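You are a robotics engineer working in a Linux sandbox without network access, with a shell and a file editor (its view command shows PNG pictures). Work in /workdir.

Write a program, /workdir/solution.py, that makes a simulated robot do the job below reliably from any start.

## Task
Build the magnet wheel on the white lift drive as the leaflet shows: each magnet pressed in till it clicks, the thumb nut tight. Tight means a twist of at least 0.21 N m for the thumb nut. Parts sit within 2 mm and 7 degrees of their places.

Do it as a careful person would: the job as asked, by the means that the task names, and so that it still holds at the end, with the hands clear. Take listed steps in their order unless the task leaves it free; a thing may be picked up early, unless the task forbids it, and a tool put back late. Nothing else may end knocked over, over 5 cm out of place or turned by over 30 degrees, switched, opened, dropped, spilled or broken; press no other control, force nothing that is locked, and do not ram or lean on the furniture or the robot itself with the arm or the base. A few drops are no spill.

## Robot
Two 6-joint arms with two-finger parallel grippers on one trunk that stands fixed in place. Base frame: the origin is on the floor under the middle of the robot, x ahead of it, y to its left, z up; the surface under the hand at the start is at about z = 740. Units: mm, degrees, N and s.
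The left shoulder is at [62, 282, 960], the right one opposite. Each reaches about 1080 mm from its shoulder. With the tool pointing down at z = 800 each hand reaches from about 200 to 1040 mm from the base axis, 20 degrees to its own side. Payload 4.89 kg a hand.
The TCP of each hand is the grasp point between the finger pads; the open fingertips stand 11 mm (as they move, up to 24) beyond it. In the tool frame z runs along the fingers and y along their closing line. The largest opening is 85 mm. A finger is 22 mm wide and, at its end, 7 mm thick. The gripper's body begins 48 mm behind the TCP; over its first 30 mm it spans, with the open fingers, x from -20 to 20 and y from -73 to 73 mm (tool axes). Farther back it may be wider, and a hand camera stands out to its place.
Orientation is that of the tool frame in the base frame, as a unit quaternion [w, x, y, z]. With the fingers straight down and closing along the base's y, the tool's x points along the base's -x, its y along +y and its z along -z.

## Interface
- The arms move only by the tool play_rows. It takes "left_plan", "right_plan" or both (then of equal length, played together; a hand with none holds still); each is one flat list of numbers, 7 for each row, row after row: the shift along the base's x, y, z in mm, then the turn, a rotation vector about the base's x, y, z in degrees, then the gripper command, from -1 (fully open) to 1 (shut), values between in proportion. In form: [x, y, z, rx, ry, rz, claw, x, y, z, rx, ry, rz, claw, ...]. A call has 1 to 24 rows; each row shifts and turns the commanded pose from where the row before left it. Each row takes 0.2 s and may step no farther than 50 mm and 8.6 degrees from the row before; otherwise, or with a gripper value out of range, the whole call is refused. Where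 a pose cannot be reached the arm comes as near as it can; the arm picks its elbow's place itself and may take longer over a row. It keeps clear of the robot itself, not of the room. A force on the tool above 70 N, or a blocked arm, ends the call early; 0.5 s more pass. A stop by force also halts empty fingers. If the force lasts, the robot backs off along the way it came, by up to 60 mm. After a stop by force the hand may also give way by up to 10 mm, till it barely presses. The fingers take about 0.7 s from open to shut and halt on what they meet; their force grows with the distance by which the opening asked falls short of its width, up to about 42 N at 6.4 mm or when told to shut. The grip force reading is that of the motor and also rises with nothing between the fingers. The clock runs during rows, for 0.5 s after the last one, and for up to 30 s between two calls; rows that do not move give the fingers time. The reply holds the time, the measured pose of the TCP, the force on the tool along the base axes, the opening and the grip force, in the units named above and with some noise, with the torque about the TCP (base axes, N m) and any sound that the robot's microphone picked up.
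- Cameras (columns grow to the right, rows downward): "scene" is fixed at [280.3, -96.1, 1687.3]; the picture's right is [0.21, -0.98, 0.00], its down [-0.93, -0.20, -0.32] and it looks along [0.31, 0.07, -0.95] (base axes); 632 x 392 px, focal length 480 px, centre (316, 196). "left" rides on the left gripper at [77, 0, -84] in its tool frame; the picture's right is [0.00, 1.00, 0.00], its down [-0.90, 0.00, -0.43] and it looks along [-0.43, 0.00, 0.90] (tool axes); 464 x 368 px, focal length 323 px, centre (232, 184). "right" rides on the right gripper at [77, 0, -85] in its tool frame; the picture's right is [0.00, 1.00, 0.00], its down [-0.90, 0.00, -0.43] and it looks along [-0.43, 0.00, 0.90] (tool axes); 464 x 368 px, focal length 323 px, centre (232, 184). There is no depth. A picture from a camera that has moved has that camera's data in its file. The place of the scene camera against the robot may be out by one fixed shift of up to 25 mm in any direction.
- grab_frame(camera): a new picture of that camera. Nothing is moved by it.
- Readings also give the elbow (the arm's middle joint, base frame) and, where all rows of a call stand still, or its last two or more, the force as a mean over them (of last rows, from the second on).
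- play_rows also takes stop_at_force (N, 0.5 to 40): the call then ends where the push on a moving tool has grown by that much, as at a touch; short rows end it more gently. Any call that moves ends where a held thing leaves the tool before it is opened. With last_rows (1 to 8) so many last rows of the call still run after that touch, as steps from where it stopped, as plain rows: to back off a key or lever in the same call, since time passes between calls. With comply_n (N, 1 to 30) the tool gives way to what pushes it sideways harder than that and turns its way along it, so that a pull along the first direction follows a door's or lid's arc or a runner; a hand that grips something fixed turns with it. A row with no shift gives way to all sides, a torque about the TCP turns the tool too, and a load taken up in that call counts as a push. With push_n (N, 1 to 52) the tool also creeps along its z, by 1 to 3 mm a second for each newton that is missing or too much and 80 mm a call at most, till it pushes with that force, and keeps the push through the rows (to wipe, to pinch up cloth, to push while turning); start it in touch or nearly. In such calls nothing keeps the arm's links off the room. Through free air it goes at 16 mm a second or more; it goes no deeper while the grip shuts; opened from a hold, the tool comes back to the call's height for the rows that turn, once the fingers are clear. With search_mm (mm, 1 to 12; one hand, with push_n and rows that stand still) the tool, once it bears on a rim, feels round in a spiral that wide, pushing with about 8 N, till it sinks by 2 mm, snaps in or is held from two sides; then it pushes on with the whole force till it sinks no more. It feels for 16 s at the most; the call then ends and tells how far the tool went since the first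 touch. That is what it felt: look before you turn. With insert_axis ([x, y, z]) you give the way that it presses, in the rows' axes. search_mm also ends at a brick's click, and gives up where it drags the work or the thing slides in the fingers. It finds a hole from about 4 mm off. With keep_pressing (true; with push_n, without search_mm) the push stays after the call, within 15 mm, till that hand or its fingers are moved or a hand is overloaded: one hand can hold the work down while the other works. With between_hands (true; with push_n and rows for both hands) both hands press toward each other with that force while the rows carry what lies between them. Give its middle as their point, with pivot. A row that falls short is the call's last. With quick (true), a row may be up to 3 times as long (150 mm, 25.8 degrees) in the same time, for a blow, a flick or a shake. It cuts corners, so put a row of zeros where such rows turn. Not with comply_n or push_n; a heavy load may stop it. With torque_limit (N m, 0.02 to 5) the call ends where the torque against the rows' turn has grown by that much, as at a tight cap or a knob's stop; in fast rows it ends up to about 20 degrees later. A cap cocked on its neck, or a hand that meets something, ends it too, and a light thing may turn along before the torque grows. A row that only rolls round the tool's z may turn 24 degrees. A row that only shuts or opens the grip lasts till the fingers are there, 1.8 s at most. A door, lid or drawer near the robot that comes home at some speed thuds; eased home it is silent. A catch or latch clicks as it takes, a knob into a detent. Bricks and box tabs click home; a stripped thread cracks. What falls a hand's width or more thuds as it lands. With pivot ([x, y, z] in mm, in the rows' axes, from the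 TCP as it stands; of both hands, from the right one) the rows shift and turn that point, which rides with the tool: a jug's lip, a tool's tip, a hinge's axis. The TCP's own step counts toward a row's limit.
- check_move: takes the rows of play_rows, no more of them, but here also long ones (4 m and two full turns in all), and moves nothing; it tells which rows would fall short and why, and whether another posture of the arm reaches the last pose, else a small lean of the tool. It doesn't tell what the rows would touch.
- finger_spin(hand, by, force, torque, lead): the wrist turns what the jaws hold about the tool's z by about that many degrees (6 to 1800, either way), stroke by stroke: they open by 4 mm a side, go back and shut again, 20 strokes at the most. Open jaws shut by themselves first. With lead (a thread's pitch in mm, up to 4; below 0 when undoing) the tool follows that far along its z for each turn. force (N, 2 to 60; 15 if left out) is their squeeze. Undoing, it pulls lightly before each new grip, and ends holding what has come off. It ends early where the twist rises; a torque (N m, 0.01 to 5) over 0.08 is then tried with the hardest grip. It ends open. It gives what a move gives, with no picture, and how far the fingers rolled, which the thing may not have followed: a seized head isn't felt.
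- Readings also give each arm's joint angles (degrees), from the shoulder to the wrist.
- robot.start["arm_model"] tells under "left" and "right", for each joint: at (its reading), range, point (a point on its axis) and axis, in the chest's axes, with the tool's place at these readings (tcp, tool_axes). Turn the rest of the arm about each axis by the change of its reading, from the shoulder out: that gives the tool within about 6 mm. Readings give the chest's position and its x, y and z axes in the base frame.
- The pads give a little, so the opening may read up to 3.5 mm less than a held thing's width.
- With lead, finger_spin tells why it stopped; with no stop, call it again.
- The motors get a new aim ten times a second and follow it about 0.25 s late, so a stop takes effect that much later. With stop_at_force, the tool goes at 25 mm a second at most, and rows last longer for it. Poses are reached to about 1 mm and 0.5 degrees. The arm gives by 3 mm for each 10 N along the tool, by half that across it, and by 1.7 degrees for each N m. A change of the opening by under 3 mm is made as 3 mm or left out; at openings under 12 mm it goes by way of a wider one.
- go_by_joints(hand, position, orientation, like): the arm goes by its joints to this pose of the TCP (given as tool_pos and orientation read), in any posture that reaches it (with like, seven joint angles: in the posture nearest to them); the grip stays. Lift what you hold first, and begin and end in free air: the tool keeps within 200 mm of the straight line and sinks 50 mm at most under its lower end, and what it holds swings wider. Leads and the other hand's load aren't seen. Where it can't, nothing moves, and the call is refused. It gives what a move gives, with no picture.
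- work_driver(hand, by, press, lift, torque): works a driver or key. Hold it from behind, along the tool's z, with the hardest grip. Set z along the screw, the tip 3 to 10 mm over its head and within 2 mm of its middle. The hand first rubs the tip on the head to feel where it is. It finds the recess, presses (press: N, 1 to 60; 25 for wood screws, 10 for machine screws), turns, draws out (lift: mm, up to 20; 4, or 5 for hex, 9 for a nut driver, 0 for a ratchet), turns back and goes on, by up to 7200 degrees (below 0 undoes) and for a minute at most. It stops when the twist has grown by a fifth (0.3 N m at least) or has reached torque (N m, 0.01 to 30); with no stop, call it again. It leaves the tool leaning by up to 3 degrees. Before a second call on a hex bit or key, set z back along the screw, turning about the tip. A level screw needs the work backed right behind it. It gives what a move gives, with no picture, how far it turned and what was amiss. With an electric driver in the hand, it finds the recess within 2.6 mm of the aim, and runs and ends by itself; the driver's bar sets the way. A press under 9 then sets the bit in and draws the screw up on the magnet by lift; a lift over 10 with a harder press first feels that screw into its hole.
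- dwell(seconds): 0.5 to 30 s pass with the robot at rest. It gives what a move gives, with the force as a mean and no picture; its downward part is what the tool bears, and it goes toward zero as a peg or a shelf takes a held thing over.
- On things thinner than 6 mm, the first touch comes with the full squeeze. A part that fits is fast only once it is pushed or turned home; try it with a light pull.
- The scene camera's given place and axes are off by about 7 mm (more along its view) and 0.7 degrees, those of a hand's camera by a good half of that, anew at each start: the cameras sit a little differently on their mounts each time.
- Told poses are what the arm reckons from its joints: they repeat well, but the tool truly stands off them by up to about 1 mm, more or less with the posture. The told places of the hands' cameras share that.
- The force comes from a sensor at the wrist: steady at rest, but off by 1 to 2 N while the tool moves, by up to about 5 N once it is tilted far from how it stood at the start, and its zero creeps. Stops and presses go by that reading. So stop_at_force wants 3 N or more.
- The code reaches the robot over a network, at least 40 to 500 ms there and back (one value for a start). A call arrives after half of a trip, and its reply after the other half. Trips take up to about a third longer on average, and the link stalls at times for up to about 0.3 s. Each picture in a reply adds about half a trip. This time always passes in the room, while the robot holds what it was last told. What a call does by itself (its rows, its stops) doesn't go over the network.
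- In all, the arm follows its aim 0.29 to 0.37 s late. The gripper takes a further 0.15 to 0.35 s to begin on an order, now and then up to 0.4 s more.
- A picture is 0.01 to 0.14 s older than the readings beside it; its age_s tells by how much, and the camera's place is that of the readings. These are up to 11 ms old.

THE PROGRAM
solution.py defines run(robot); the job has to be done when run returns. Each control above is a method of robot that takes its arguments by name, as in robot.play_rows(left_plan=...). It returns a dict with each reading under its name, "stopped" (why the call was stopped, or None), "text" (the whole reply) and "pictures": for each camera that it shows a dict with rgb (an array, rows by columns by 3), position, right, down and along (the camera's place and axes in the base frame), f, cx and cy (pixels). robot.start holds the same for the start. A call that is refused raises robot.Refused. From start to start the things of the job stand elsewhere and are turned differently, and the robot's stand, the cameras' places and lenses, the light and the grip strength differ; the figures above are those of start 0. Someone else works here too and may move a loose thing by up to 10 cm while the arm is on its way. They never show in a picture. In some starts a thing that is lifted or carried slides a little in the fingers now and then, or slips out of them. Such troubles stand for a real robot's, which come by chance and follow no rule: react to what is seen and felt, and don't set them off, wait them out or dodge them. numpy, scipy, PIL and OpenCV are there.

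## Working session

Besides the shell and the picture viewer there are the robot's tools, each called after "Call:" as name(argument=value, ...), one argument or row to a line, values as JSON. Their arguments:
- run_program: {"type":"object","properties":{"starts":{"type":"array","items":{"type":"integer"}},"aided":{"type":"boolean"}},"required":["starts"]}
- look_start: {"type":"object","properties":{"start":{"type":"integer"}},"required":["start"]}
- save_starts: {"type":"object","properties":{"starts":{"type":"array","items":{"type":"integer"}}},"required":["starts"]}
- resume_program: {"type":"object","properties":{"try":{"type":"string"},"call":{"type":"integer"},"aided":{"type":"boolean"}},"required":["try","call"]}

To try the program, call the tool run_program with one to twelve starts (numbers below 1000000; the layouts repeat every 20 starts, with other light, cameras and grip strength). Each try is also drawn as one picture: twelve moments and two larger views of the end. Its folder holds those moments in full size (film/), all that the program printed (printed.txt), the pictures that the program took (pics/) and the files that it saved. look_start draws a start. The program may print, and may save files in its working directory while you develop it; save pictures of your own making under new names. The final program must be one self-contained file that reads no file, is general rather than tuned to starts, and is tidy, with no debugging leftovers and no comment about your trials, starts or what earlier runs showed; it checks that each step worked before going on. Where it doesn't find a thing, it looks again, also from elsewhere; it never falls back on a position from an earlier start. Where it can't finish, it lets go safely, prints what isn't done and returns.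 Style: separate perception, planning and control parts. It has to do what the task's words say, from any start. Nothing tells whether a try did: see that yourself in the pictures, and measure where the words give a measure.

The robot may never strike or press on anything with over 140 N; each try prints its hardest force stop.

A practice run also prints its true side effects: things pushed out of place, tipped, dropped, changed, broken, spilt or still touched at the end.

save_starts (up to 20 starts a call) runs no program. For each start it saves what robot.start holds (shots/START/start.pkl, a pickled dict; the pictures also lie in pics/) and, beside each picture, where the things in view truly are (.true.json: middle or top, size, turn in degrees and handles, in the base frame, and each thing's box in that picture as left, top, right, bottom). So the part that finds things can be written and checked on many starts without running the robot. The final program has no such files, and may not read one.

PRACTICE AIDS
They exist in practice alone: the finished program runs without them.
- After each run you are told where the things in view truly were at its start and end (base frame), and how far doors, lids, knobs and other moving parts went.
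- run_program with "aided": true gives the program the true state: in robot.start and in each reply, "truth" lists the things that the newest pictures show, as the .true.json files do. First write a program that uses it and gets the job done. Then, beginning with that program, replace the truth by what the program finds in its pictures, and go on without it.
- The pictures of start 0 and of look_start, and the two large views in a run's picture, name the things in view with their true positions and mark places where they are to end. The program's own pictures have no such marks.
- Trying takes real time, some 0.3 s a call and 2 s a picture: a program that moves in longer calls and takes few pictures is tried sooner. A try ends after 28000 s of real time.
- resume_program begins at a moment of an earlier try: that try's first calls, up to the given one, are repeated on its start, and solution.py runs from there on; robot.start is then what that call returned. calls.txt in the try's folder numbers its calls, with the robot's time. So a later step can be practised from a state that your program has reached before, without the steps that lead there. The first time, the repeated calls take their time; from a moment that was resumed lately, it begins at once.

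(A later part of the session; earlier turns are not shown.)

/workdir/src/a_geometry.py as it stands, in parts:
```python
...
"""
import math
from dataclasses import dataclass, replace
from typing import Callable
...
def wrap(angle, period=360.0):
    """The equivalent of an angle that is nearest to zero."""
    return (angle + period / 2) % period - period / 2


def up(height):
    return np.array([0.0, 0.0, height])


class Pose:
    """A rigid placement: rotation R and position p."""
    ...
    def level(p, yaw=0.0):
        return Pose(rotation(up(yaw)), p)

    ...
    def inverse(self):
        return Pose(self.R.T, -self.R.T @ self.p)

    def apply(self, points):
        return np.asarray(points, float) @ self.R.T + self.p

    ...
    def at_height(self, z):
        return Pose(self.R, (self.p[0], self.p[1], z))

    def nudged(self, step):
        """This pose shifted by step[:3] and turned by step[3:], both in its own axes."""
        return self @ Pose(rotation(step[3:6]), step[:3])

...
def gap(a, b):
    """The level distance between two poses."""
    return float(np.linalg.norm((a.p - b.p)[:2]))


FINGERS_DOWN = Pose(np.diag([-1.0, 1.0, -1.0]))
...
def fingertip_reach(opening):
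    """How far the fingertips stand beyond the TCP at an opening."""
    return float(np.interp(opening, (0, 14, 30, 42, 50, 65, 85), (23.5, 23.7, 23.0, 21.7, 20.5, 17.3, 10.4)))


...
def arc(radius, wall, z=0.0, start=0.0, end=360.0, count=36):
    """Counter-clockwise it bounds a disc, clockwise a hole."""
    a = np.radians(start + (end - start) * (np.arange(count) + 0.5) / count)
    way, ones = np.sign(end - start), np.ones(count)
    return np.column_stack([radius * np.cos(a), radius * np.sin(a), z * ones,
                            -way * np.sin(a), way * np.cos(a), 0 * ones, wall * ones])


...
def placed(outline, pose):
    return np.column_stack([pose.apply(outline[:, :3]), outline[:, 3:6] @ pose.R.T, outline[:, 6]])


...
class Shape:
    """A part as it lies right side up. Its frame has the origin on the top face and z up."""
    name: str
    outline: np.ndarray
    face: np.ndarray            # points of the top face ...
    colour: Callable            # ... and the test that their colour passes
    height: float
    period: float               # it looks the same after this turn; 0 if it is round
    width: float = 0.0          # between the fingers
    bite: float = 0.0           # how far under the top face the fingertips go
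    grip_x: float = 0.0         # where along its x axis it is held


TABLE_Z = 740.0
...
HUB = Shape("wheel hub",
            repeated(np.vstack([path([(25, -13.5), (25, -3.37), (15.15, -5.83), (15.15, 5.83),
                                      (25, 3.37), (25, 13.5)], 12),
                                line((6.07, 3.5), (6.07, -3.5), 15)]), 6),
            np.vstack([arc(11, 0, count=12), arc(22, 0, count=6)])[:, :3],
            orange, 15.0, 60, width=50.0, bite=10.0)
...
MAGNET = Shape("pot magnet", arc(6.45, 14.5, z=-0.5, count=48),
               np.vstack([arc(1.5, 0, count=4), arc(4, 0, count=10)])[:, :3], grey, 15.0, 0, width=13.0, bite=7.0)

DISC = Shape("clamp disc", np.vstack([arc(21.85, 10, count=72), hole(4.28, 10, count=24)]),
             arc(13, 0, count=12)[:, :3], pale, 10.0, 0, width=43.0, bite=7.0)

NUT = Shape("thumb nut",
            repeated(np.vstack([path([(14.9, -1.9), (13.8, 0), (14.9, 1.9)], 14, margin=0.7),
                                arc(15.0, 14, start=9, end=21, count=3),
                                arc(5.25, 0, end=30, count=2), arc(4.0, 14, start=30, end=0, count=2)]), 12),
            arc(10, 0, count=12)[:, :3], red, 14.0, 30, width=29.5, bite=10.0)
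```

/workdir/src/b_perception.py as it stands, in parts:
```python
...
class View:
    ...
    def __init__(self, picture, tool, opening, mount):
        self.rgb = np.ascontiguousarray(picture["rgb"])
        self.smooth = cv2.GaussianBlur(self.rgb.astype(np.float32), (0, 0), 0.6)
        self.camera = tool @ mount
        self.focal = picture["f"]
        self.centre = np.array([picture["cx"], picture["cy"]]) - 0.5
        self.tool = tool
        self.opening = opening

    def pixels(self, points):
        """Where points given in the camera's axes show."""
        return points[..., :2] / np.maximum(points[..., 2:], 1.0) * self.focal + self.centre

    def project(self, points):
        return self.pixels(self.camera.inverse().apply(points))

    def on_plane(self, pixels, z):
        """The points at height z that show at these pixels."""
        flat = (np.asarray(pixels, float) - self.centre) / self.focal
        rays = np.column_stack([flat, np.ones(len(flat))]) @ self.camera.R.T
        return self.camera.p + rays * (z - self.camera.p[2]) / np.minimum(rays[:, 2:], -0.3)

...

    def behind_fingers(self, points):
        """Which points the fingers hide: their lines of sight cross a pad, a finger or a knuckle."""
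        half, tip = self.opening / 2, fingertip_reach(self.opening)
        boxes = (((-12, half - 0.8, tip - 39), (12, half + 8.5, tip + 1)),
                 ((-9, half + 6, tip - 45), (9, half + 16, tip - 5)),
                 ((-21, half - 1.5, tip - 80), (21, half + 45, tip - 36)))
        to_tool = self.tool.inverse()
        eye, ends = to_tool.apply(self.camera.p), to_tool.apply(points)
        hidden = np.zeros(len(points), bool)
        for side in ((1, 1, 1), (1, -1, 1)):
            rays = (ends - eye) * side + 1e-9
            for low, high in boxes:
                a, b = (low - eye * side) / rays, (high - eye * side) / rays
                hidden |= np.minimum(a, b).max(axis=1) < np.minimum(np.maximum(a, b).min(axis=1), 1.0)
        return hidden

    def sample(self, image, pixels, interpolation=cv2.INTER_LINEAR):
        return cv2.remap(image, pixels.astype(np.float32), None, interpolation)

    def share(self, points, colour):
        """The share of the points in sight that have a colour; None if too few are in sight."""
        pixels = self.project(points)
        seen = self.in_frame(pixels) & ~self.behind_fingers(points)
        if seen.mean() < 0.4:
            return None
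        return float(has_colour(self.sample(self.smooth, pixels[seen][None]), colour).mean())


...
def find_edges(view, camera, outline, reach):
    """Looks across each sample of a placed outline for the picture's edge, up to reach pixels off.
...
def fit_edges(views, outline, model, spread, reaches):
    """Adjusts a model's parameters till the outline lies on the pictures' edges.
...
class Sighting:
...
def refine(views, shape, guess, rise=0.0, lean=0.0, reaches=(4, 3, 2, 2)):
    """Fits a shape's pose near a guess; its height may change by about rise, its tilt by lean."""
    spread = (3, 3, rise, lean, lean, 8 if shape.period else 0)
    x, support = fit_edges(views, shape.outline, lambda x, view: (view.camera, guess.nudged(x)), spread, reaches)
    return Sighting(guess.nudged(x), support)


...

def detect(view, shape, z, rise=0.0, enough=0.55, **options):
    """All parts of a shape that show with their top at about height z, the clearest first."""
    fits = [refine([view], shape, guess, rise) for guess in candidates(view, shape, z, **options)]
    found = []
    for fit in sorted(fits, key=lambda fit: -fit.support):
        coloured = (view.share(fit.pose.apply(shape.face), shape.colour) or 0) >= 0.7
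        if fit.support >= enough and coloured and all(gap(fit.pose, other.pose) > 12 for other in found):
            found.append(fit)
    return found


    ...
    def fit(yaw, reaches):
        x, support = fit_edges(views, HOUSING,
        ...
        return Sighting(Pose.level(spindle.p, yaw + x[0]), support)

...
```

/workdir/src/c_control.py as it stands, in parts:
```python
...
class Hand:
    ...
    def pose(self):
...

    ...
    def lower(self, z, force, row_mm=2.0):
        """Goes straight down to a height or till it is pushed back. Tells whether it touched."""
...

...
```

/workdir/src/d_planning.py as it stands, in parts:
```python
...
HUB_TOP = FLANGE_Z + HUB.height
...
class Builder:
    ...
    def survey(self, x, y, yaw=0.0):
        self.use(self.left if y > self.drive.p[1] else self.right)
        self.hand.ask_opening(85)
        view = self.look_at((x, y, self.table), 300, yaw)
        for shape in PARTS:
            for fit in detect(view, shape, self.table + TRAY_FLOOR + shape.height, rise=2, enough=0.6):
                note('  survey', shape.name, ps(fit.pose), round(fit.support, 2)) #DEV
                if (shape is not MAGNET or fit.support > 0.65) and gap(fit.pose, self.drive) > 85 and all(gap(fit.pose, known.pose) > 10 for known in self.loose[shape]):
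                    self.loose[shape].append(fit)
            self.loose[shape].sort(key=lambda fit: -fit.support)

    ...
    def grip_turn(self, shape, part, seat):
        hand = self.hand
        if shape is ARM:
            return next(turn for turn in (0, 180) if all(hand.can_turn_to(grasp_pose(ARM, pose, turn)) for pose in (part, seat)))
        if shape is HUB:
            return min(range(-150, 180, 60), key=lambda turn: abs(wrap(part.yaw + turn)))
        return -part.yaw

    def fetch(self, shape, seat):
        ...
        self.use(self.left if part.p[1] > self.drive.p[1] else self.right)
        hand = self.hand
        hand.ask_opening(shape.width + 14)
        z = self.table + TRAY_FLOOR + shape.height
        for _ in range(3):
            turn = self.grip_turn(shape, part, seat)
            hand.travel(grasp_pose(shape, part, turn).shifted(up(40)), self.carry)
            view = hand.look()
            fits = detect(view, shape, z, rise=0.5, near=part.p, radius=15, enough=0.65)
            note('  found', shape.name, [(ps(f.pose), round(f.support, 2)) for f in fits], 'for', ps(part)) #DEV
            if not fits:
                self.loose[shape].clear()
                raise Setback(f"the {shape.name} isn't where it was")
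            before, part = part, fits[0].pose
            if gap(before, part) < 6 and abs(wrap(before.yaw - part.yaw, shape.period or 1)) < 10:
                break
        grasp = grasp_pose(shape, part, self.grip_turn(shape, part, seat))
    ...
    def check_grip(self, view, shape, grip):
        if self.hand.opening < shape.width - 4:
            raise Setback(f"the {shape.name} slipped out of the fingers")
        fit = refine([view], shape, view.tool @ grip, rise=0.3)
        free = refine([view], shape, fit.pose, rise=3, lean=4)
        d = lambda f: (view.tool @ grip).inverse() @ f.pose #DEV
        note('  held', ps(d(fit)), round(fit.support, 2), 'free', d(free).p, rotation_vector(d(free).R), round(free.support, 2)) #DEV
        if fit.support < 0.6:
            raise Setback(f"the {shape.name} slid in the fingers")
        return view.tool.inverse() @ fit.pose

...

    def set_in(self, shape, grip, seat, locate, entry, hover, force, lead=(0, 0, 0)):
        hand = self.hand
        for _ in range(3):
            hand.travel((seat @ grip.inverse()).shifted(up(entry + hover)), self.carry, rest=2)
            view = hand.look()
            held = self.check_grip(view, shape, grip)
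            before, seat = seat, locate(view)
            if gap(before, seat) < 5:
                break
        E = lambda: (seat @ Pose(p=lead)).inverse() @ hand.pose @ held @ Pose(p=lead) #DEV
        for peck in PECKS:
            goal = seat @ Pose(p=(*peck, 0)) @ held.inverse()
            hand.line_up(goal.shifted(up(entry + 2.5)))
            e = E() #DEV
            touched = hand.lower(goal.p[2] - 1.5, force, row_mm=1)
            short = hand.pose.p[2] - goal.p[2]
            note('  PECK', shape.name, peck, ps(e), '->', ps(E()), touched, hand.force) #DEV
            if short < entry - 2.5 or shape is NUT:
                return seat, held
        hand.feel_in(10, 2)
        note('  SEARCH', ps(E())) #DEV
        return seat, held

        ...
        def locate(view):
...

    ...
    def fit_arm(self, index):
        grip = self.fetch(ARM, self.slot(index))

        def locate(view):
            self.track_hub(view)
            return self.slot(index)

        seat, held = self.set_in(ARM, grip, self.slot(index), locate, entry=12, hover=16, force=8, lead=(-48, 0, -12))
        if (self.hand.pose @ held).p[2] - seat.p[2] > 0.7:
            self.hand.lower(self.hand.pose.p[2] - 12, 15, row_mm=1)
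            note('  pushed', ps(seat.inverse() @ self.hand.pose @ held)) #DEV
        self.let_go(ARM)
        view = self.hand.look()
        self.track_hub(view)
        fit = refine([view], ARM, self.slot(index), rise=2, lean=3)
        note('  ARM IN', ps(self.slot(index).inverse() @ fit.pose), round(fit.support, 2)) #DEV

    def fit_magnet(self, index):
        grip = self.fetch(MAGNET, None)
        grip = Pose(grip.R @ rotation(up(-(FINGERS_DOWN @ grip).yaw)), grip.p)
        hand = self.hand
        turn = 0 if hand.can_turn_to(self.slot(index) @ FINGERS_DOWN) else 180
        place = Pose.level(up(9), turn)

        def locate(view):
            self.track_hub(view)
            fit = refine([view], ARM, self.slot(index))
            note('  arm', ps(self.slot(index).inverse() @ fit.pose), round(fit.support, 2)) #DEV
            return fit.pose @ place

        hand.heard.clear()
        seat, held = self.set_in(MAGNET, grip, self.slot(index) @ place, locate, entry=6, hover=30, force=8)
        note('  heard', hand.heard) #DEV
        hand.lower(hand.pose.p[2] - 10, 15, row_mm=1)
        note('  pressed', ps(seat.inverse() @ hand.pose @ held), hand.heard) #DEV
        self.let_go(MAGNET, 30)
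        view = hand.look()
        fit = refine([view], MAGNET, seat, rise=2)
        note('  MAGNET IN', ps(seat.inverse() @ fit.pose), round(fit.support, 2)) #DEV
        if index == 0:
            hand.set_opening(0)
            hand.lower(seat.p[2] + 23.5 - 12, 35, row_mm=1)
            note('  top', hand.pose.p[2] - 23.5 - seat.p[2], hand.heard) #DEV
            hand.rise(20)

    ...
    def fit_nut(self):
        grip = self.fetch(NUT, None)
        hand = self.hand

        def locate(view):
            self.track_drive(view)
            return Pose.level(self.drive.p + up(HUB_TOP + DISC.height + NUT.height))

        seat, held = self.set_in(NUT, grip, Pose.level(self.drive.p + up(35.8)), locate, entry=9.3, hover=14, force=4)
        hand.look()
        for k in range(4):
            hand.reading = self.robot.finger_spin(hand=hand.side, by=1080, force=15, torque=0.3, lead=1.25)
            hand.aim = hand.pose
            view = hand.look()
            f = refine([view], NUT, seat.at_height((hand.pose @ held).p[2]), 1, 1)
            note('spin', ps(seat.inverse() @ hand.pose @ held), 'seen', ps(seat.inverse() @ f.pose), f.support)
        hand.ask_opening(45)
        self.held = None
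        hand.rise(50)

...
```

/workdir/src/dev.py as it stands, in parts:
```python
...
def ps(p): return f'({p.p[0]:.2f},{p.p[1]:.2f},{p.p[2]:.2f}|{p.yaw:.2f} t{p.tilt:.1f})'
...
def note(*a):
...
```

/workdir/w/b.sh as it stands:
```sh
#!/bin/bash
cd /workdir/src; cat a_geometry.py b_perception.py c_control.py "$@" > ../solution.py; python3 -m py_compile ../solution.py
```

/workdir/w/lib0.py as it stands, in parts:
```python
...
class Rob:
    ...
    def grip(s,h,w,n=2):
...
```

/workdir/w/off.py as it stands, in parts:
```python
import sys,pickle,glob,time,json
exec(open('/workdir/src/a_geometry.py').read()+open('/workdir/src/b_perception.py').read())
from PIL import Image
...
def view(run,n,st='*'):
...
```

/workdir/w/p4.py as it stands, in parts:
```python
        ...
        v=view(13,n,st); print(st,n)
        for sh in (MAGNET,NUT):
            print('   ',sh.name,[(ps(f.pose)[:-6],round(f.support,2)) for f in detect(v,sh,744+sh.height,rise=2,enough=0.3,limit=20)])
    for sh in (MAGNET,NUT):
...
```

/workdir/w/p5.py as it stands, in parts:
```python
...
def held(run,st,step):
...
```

View /workdir/w/m1.png

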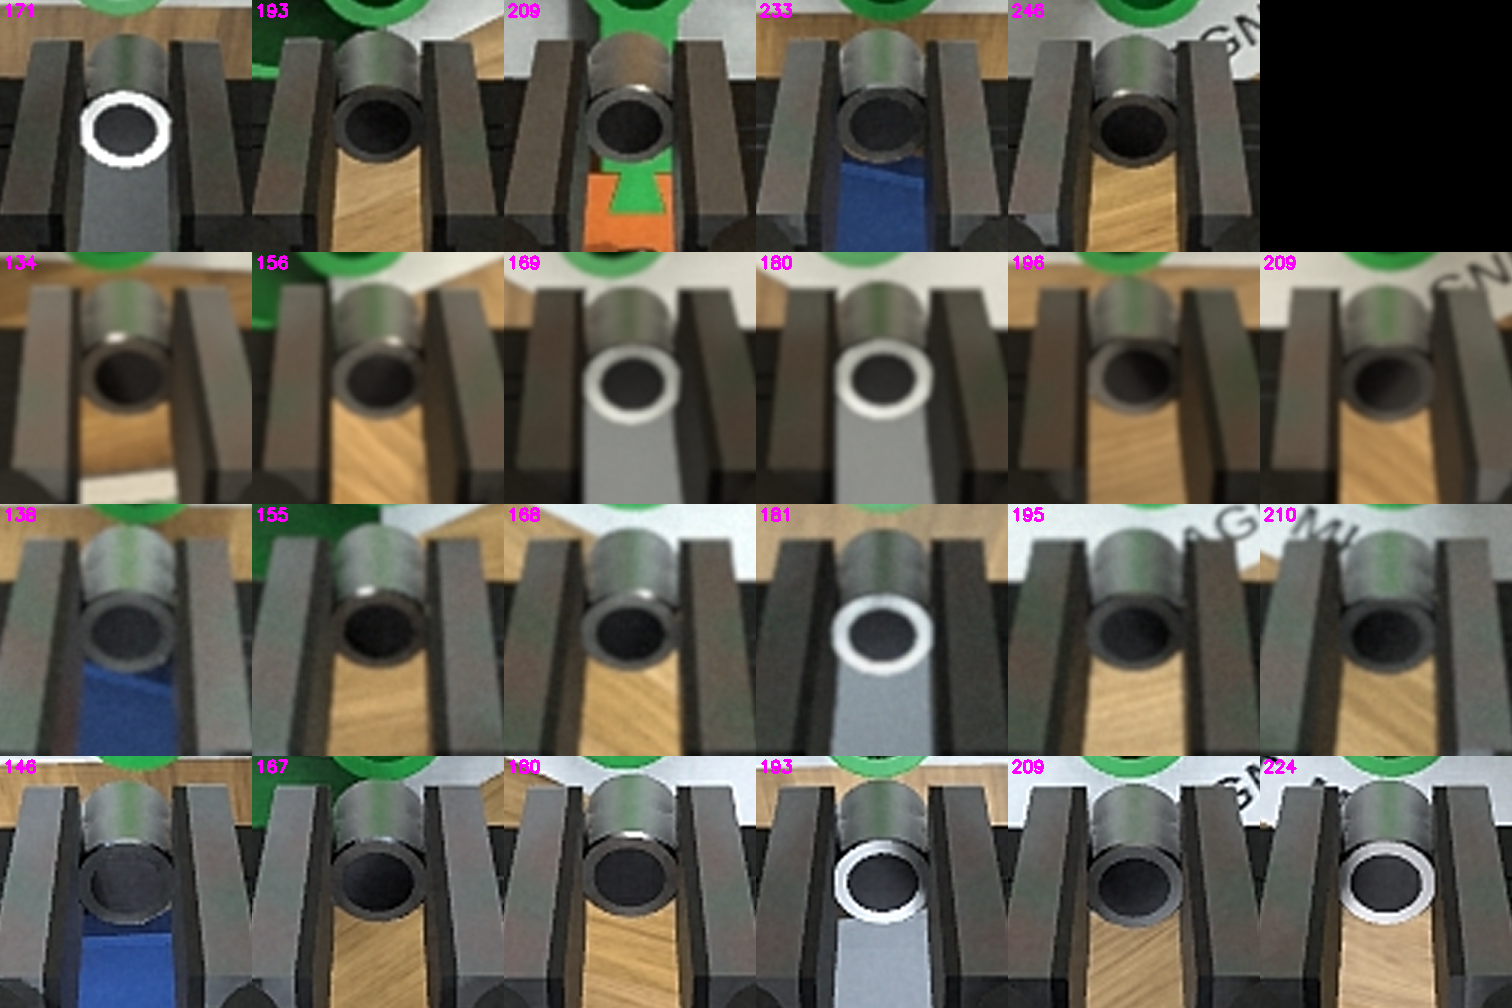

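```bash
cd /workdir/w; cat > p6.py <<'E'
from p5 import *
from dataclasses import replace
rows=[]
for st in range(4):
    for n,l in held(13,st,'fit_magnet')[:6]:
        v=view(13,n,st)
        top=v.tool@Pose(FINGERS_DOWN.R,(0,0,16.7))   # x axis away from camera
        inner=arc(4.4,0,count=24)
        x,s=fit_edges([v],inner,lambda x,vw:(vw.camera,top.nudged(x)),(3,3,0,0,0,0),(4,3,2))
        c=top.nudged(x)
        def rad(o,r0):
            e,nrm,due,f=find_edges(v,v.camera,placed(o,c),2)
            if f.sum()<3: return np.nan
            P=c.inverse().apply(v.on_plane(e[f],c.apply(o[0,:3])[2])); return np.median(np.hypot(P[:,0],P[:,1]))
        rows.append([st,n,x[0],x[1],s,rad(inner,4.4),rad(arc(6.4,0,z=-.3,start=-50,end=50,count=12),6.4),rad(arc(6.4,0,z=-14.5,start=130,end=230,count=12),6.4)])
r=np.array(rows); print(r); print(np.nanmedian(r,0),np.nanstd(r,0))
E
python3 p6.py
```

```text
[[  0.   171.     0.67  -0.18   1.     4.3    6.36   6.33]
 [  0.   193.     0.18  -0.06   1.     4.37   6.25   6.42]
 [  0.   209.     0.16  -0.09   1.     4.35   6.17   6.31]
 [  0.   233.    -0.19   0.01   0.92   4.38   6.51   6.39]
 [  0.   246.     0.91  -0.1    1.     4.39   6.27   6.35]
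 [  1.   134.    -0.05   0.24   1.     4.28   6.15   6.17]
 [  1.   156.     0.54   0.26   1.     4.29   6.23   6.15]
 [  1.   169.     1.03   0.06   0.67   4.09   6.34   6.08]
 [  1.   180.     0.5    0.11   0.5    4.09   6.14   6.38]
 [  1.   196.    -0.19   0.21   1.     4.27   6.36   6.22]
 [  1.   209.     1.07   0.28   1.     4.3    6.2    6.31]
 [  2.   138.     0.47   0.01   1.     4.35   6.55   6.47]
 [  2.   155.     0.24   0.09   1.     4.28   6.15   6.37]
 [  2.   168.     0.66   0.04   0.96   4.24   6.13   6.18]
 [  2.   181.     0.96  -0.04   0.92   4.21   6.37   6.42]
 [  2.   195.     0.66  -0.03   1.     4.3    6.11   6.14]
 [  2.   210.     1.18   0.04   1.     4.33   6.2    6.3 ]
 [  3.   146.     0.45  -0.03   0.67   4.4    6.31   6.36]
 [  3.   167.     0.02  -0.06   1.     4.41   6.23   6.24]
 [  3.   180.    -0.7   -0.1    1.     4.4    6.27   6.25]
 [  3.   193.     0.12   0.04   1.     4.39   6.31   6.17]
 [  3.   209.     0.86   0.02   1.     4.42   6.35   6.33]
 [  3.   224.     0.23  -0.03   1.     4.39   6.25   6.28]]
[  2.   181.     0.47   0.01   1.     4.33   6.25   6.31] [ 1.1  29.08  0.46  0.12  0.13  0.09  0.11  0.1 ]
```

```bash
cd /workdir/src; python3 - <<'E'
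s=open('a_geometry.py').read()
s=s.replace('''    grip_x: float = 0.0         # where along its x axis it is held
''','''    grip_x: float = 0.0         # where along its x axis it is held
    shiny: bool = False         # known by being colourless among colours, whatever the glare
''')
s=s.replace('''grey, 15.0, 0, width=13.0, bite=7.0)
''','''grey, 15.0, 0,
               width=13.0, bite=7.0, shiny=True)

# Between the pads, with the camera on its -x side, a magnet shows its core, its far rim and its foot.
HELD_MAGNET = replace(MAGNET, shiny=False, outline=np.vstack([
    arc(4.33, 0, count=24), arc(6.25, 0, z=-0.3, start=-50, end=50, count=10),
    arc(6.3, 0, z=-14.5, start=130, end=230, count=10)]))
''')
open('a_geometry.py','w').write(s)
s=open('b_perception.py').read()
s=s.replace('''    def pixels(self, points):''','''    def without_glare(self):
        """This view with its steps in brightness toned down against those in colour."""
        view = copy.copy(self)
        view.smooth = self.smooth - 0.8 * self.smooth.mean(axis=2, keepdims=True)
        return view

    def pixels(self, points):''')
s=s.replace('''    spread = (3, 3, rise, lean, lean, 8 if shape.period else 0)
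''','''    views = [view.without_glare() if shape.shiny else view for view in views]
    spread = (3, 3, rise, lean, lean, 8 if shape.period else 0)
''')
s=s.replace('''        coloured = (view.share(fit.pose.apply(shape.face), shape.colour) or 0) >= 0.7
        if fit.support >= enough and coloured and all(gap(fit.pose, other.pose) > 12 for other in found):
''','''        new = all(gap(fit.pose, other.pose) > 12 for other in found)
        if new and fit.support >= enough and colours_agree(view, shape, fit.pose):
''')
s=s.replace('''def detect(view''','''def colours_agree(view, shape, pose):
    """Whether a part's face has its colour, and a shiny one stands out from what is round it."""
    if shape.shiny and view.share(pose.apply(1.6 * shape.outline[:, :3]), shape.colour) > 0.4:
        return False
    return view.share(pose.apply(shape.face), shape.colour) >= 0.7


def detect(view''')
s=s.replace('''        """The share of the points in sight that have a colour; None if too few are in sight."""''','''        """The share of the points in sight that have a colour; NaN if too few are in sight."""''')
s=s.replace('''        if seen.mean() < 0.4:
            return None''','''        if seen.mean() < 0.4:
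            return math.nan''')
open('b_perception.py','w').write(s)
s=open('a_geometry.py').read()
s=s.replace('import math\n','import copy\nimport math\n')
open('a_geometry.py','w').write(s)
E
cd ../w; sed -i "s/print('   ',sh.name,\[(ps(f.pose)\[:-6\],round(f.support,2))/print('   ',sh.name,[(*f.pose.p[:2].round(1).tolist(),round(f.support,2))/; s/for sh in (MAGNET,NUT):/for sh in (MAGNET,):/; s/limit=20/limit=30/" p4.py; python3 p4.py
```

```text
0 35
    pot magnet [(548.6, -181.0, 1.0), (581.0, -286.0, 1.0), (587.1, -236.7, 1.0), (541.9, -230.7, 1.0), (593.7, -187.2, 1.0), (535.6, -280.5, 0.96)]
0 49
    pot magnet [(587.0, 20.8, 0.64)]
0 257
    pot magnet [(548.5, -181.1, 1.0)]
0 261
    pot magnet [(548.4, -181.1, 1.0)]
0 265
    pot magnet [(548.6, -181.2, 1.0)]
pot magnet [1.0, 1.0, 1.0, 1.0, 1.0]
1 35
    pot magnet [(638.5, -235.6, 0.95), (684.6, -237.0, 0.93), (640.4, -185.6, 0.9), (642.9, -135.2, 0.88), (685.8, -186.8, 0.88), (687.6, -136.9, 0.86)]
1 47
    pot magnet [(724.2, 81.9, 0.52), (712.4, 79.5, 0.5)]
1 220
    pot magnet [(641.0, -186.2, 0.93)]
1 249
    pot magnet []
1 253
    pot magnet []
pot magnet [0.86, 0.73, 0.98, 1.0, 0.8, 0.79, 0.95]
2 35
    pot magnet [(585.1, -333.9, 1.0), (597.9, -234.9, 1.0), (591.6, -284.5, 1.0), (643.6, -241.0, 1.0), (636.6, -290.5, 0.95), (630.4, -340.0, 0.93)]
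2 47
    pot magnet [(685.6, -31.7, 0.59), (670.0, -33.4, 0.57)]
pot magnet [1.0, 1.0, 1.0, 0.95, 0.98, 1.0]
3 35
    pot magnet [(593.1, -138.4, 1.0), (581.4, -238.1, 1.0), (638.3, -144.1, 0.98), (587.5, -188.2, 0.97), (632.7, -193.6, 0.95), (627.2, -243.1, 0.9)]
3 48
    pot magnet [(662.9, 61.7, 0.65)]
pot magnet [0.98, 1.0, 1.0, 0.98, 1.0, 0.98]
```

```bash
cd /workdir/src; python3 - <<'E'
s=open('b_perception.py').read()
s=s.replace('''        self.opening = opening

''','''        self.opening = opening
        self.load = None            # the corners of a box round what the hand holds, in its axes

    def past(self, shape, grip):
        """This view for looking past a part that the hand holds."""
        view = copy.copy(self)
        corners = grip.apply(np.vstack([shape.outline[:, :3], shape.outline[:, :3] - up(shape.height)]))
        view.load = corners.min(axis=0) - 1.5, corners.max(axis=0) + 1.5
        return view

''',1)
old=s[s.index("    def behind_fingers"):s.index("    def sample(")]
new='''    def hidden(self, points):
        """Which points the hand hides: their lines of sight cross a pad, a finger, a knuckle or its load."""
        half, tip = self.opening / 2, fingertip_reach(self.opening)
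        finger = np.array((((-12, half - 0.8, tip - 39), (12, half + 8.5, tip + 1)),
                           ((-9, half + 6, tip - 45), (9, half + 16, tip - 5)),
                           ((-21, half - 1.5, tip - 80), (21, half + 45, tip - 36))))
        boxes = [*finger, *(finger * (1, -1, 1))] + ([self.load] if self.load else [])
        to_tool = self.tool.inverse()
        eye = to_tool.apply(self.camera.p)
        rays = to_tool.apply(points) - eye + 1e-9
        hidden = np.zeros(len(points), bool)
        for low, high in boxes:
            a, b = (low - eye) / rays, (high - eye) / rays
            hidden |= np.minimum(a, b).max(axis=1) < np.minimum(np.maximum(a, b).min(axis=1), 1.0)
        return hidden

'''
s=s.replace(old,new).replace('behind_fingers','hidden')
open('b_perception.py','w').write(s)

s=open('d_planning.py').read()
s=s.replace("rise=2, enough=0.6):","rise=2, enough=0.7 if shape is MAGNET else 0.58, limit=24):")
s=s.replace("if (shape is not MAGNET or fit.support > 0.65) and gap","if gap")
s=s.replace("radius=15, enough=0.65)","radius=15, enough=0.6)")
s=s.replace('''        if shape is HUB:
            return min(range(-150, 180, 60), key=lambda turn: abs(wrap(part.yaw + turn)))''','''        if shape is HUB:
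            return min(range(-150, 180, 60), key=lambda turn: abs(wrap(part.yaw + turn)))
        if shape is NUT:
            return min(range(-180, 180, 30), key=lambda turn: abs(wrap(part.yaw + turn)))''')
s=s.replace('''        fit = refine([view], shape, view.tool @ grip, rise=0.3)
        free = refine([view], shape, fit.pose, rise=3, lean=4)''','''        look = HELD_MAGNET if shape is MAGNET else shape
        fit = refine([view], look, view.tool @ grip, rise=0.3)
        free = refine([view], look, fit.pose, rise=3, lean=4)''')
s=s.replace("before, seat = seat, locate(view)","before, seat = seat, locate(view.past(shape, held))")
s=s.replace("goal = seat @ Pose(p=(*peck, 0)) @ held.inverse()","goal = seat @ Pose(p=(peck[0] + outward, peck[1], 0)) @ held.inverse()")
s=s.replace("entry, hover, force, lead=(0, 0, 0)):","entry, hover, force, lead=(0, 0, 0), outward=0.0):")
s=s.replace("lead=(-48, 0, -12))","lead=(-48, 0, -12), outward=0.3)")
s=s.replace('''        hand.lower(hand.pose.p[2] - 10, 15, row_mm=1)
        note('  pressed', ps(seat.inverse() @ hand.pose @ held), hand.heard) #DEV''','''        if not hand.heard:
            hand.lower(hand.pose.p[2] - 10, 15, row_mm=1)
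            note('  pressed', ps(seat.inverse() @ hand.pose @ held), hand.heard) #DEV''')
s=s.replace("        if index == 0:\n","        if not hand.heard:\n")
s=s.replace('''        grip = self.fetch(NUT, None)
        hand = self.hand
''','''        grip = self.fetch(NUT, None)
        hand = self.hand
        yaw = (FINGERS_DOWN @ grip).yaw
''')
s=s.replace("return Pose.level(self.drive.p + up(HUB_TOP + DISC.height + NUT.height))","return Pose.level(self.drive.p + up(HUB_TOP + DISC.height + NUT.height), yaw)")
s=s.replace("Pose.level(self.drive.p + up(35.8))","Pose.level(self.drive.p + up(35.8), yaw)")
s=s.replace('''            note('spin', ps(seat.inverse() @ hand.pose @ held), 'seen', ps(seat.inverse() @ f.pose), f.support)
''','''            note('spin', ps(seat.inverse() @ hand.pose @ held), 'seen', ps(seat.inverse() @ f.pose), f.support) #DEV
            if 'torque asked' in hand.reading['text']:
                break
''')
s=s.replace("f = refine([view], NUT, seat.at_height((hand.pose @ held).p[2]), 1, 1)","f = max((refine([view], NUT, Pose.level(seat.p, y).at_height((hand.pose @ held).p[2]), 1, 1) for y in (0, 10, 20)), key=lambda f: f.support) #DEV")
s=s.replace("for k in range(4):","for k in range(5):")
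open('d_planning.py','w').write(s)
E
/workdir/w/b.sh d_planning.py dev.py; grep -n 'fing' /workdir/runs/013_start2/log.txt | cut -c1-420
```

```text
397:#244 541.6 fing r n0 {'by': 1080, 'force': 15, 'torque': 0.3, 'lead': 1.25} [655.2, -37.7, 828.2] y-129.9 t0.8 F[0.2, 0.3, 0.3] M[-0.04, 0.02, 0.01] w44.8 g0.0 fingers rolled: 1030.0 | strokes: 7
400:#246 605.9 fing r n0 {'by': 1080, 'force': 15, 'torque': 0.3, 'lead': 1.25} [654.7, -37.3, 826.6] y-129.8 t0.5 F[0.1, 0.6, -0.2] M[-0.1, 0.0, 0.01] w44.4 g0.0 fingers rolled: 900.0 | strokes: 6
403:#248 641.0 fing r n0 {'by': 1080, 'force': 15, 'torque': 0.3, 'lead': 1.25} [654.9, -37.3, 826.1] y41.3 t0.2 F[0.2, 0.7, -0.1] M[-0.11, 0.03, 0.01] w44.4 g0.1 fingers rolled: 229.0 | strokes: 4 | stopped: the twist at the wrist rose to the torque asked for
406:#250 653.7 fing r n0 {'by': 1080, 'force': 15, 'torque': 0.3, 'lead': 1.25} [654.9, -37.2, 826.1] y38.3 t0.2 F[0.2, 0.4, 0.0] M[-0.07, 0.02, 0.02] w43.8 g0.1 fingers rolled: 1.0 | strokes: 2 | stopped: the twist at the wrist rose to the torque asked for
```

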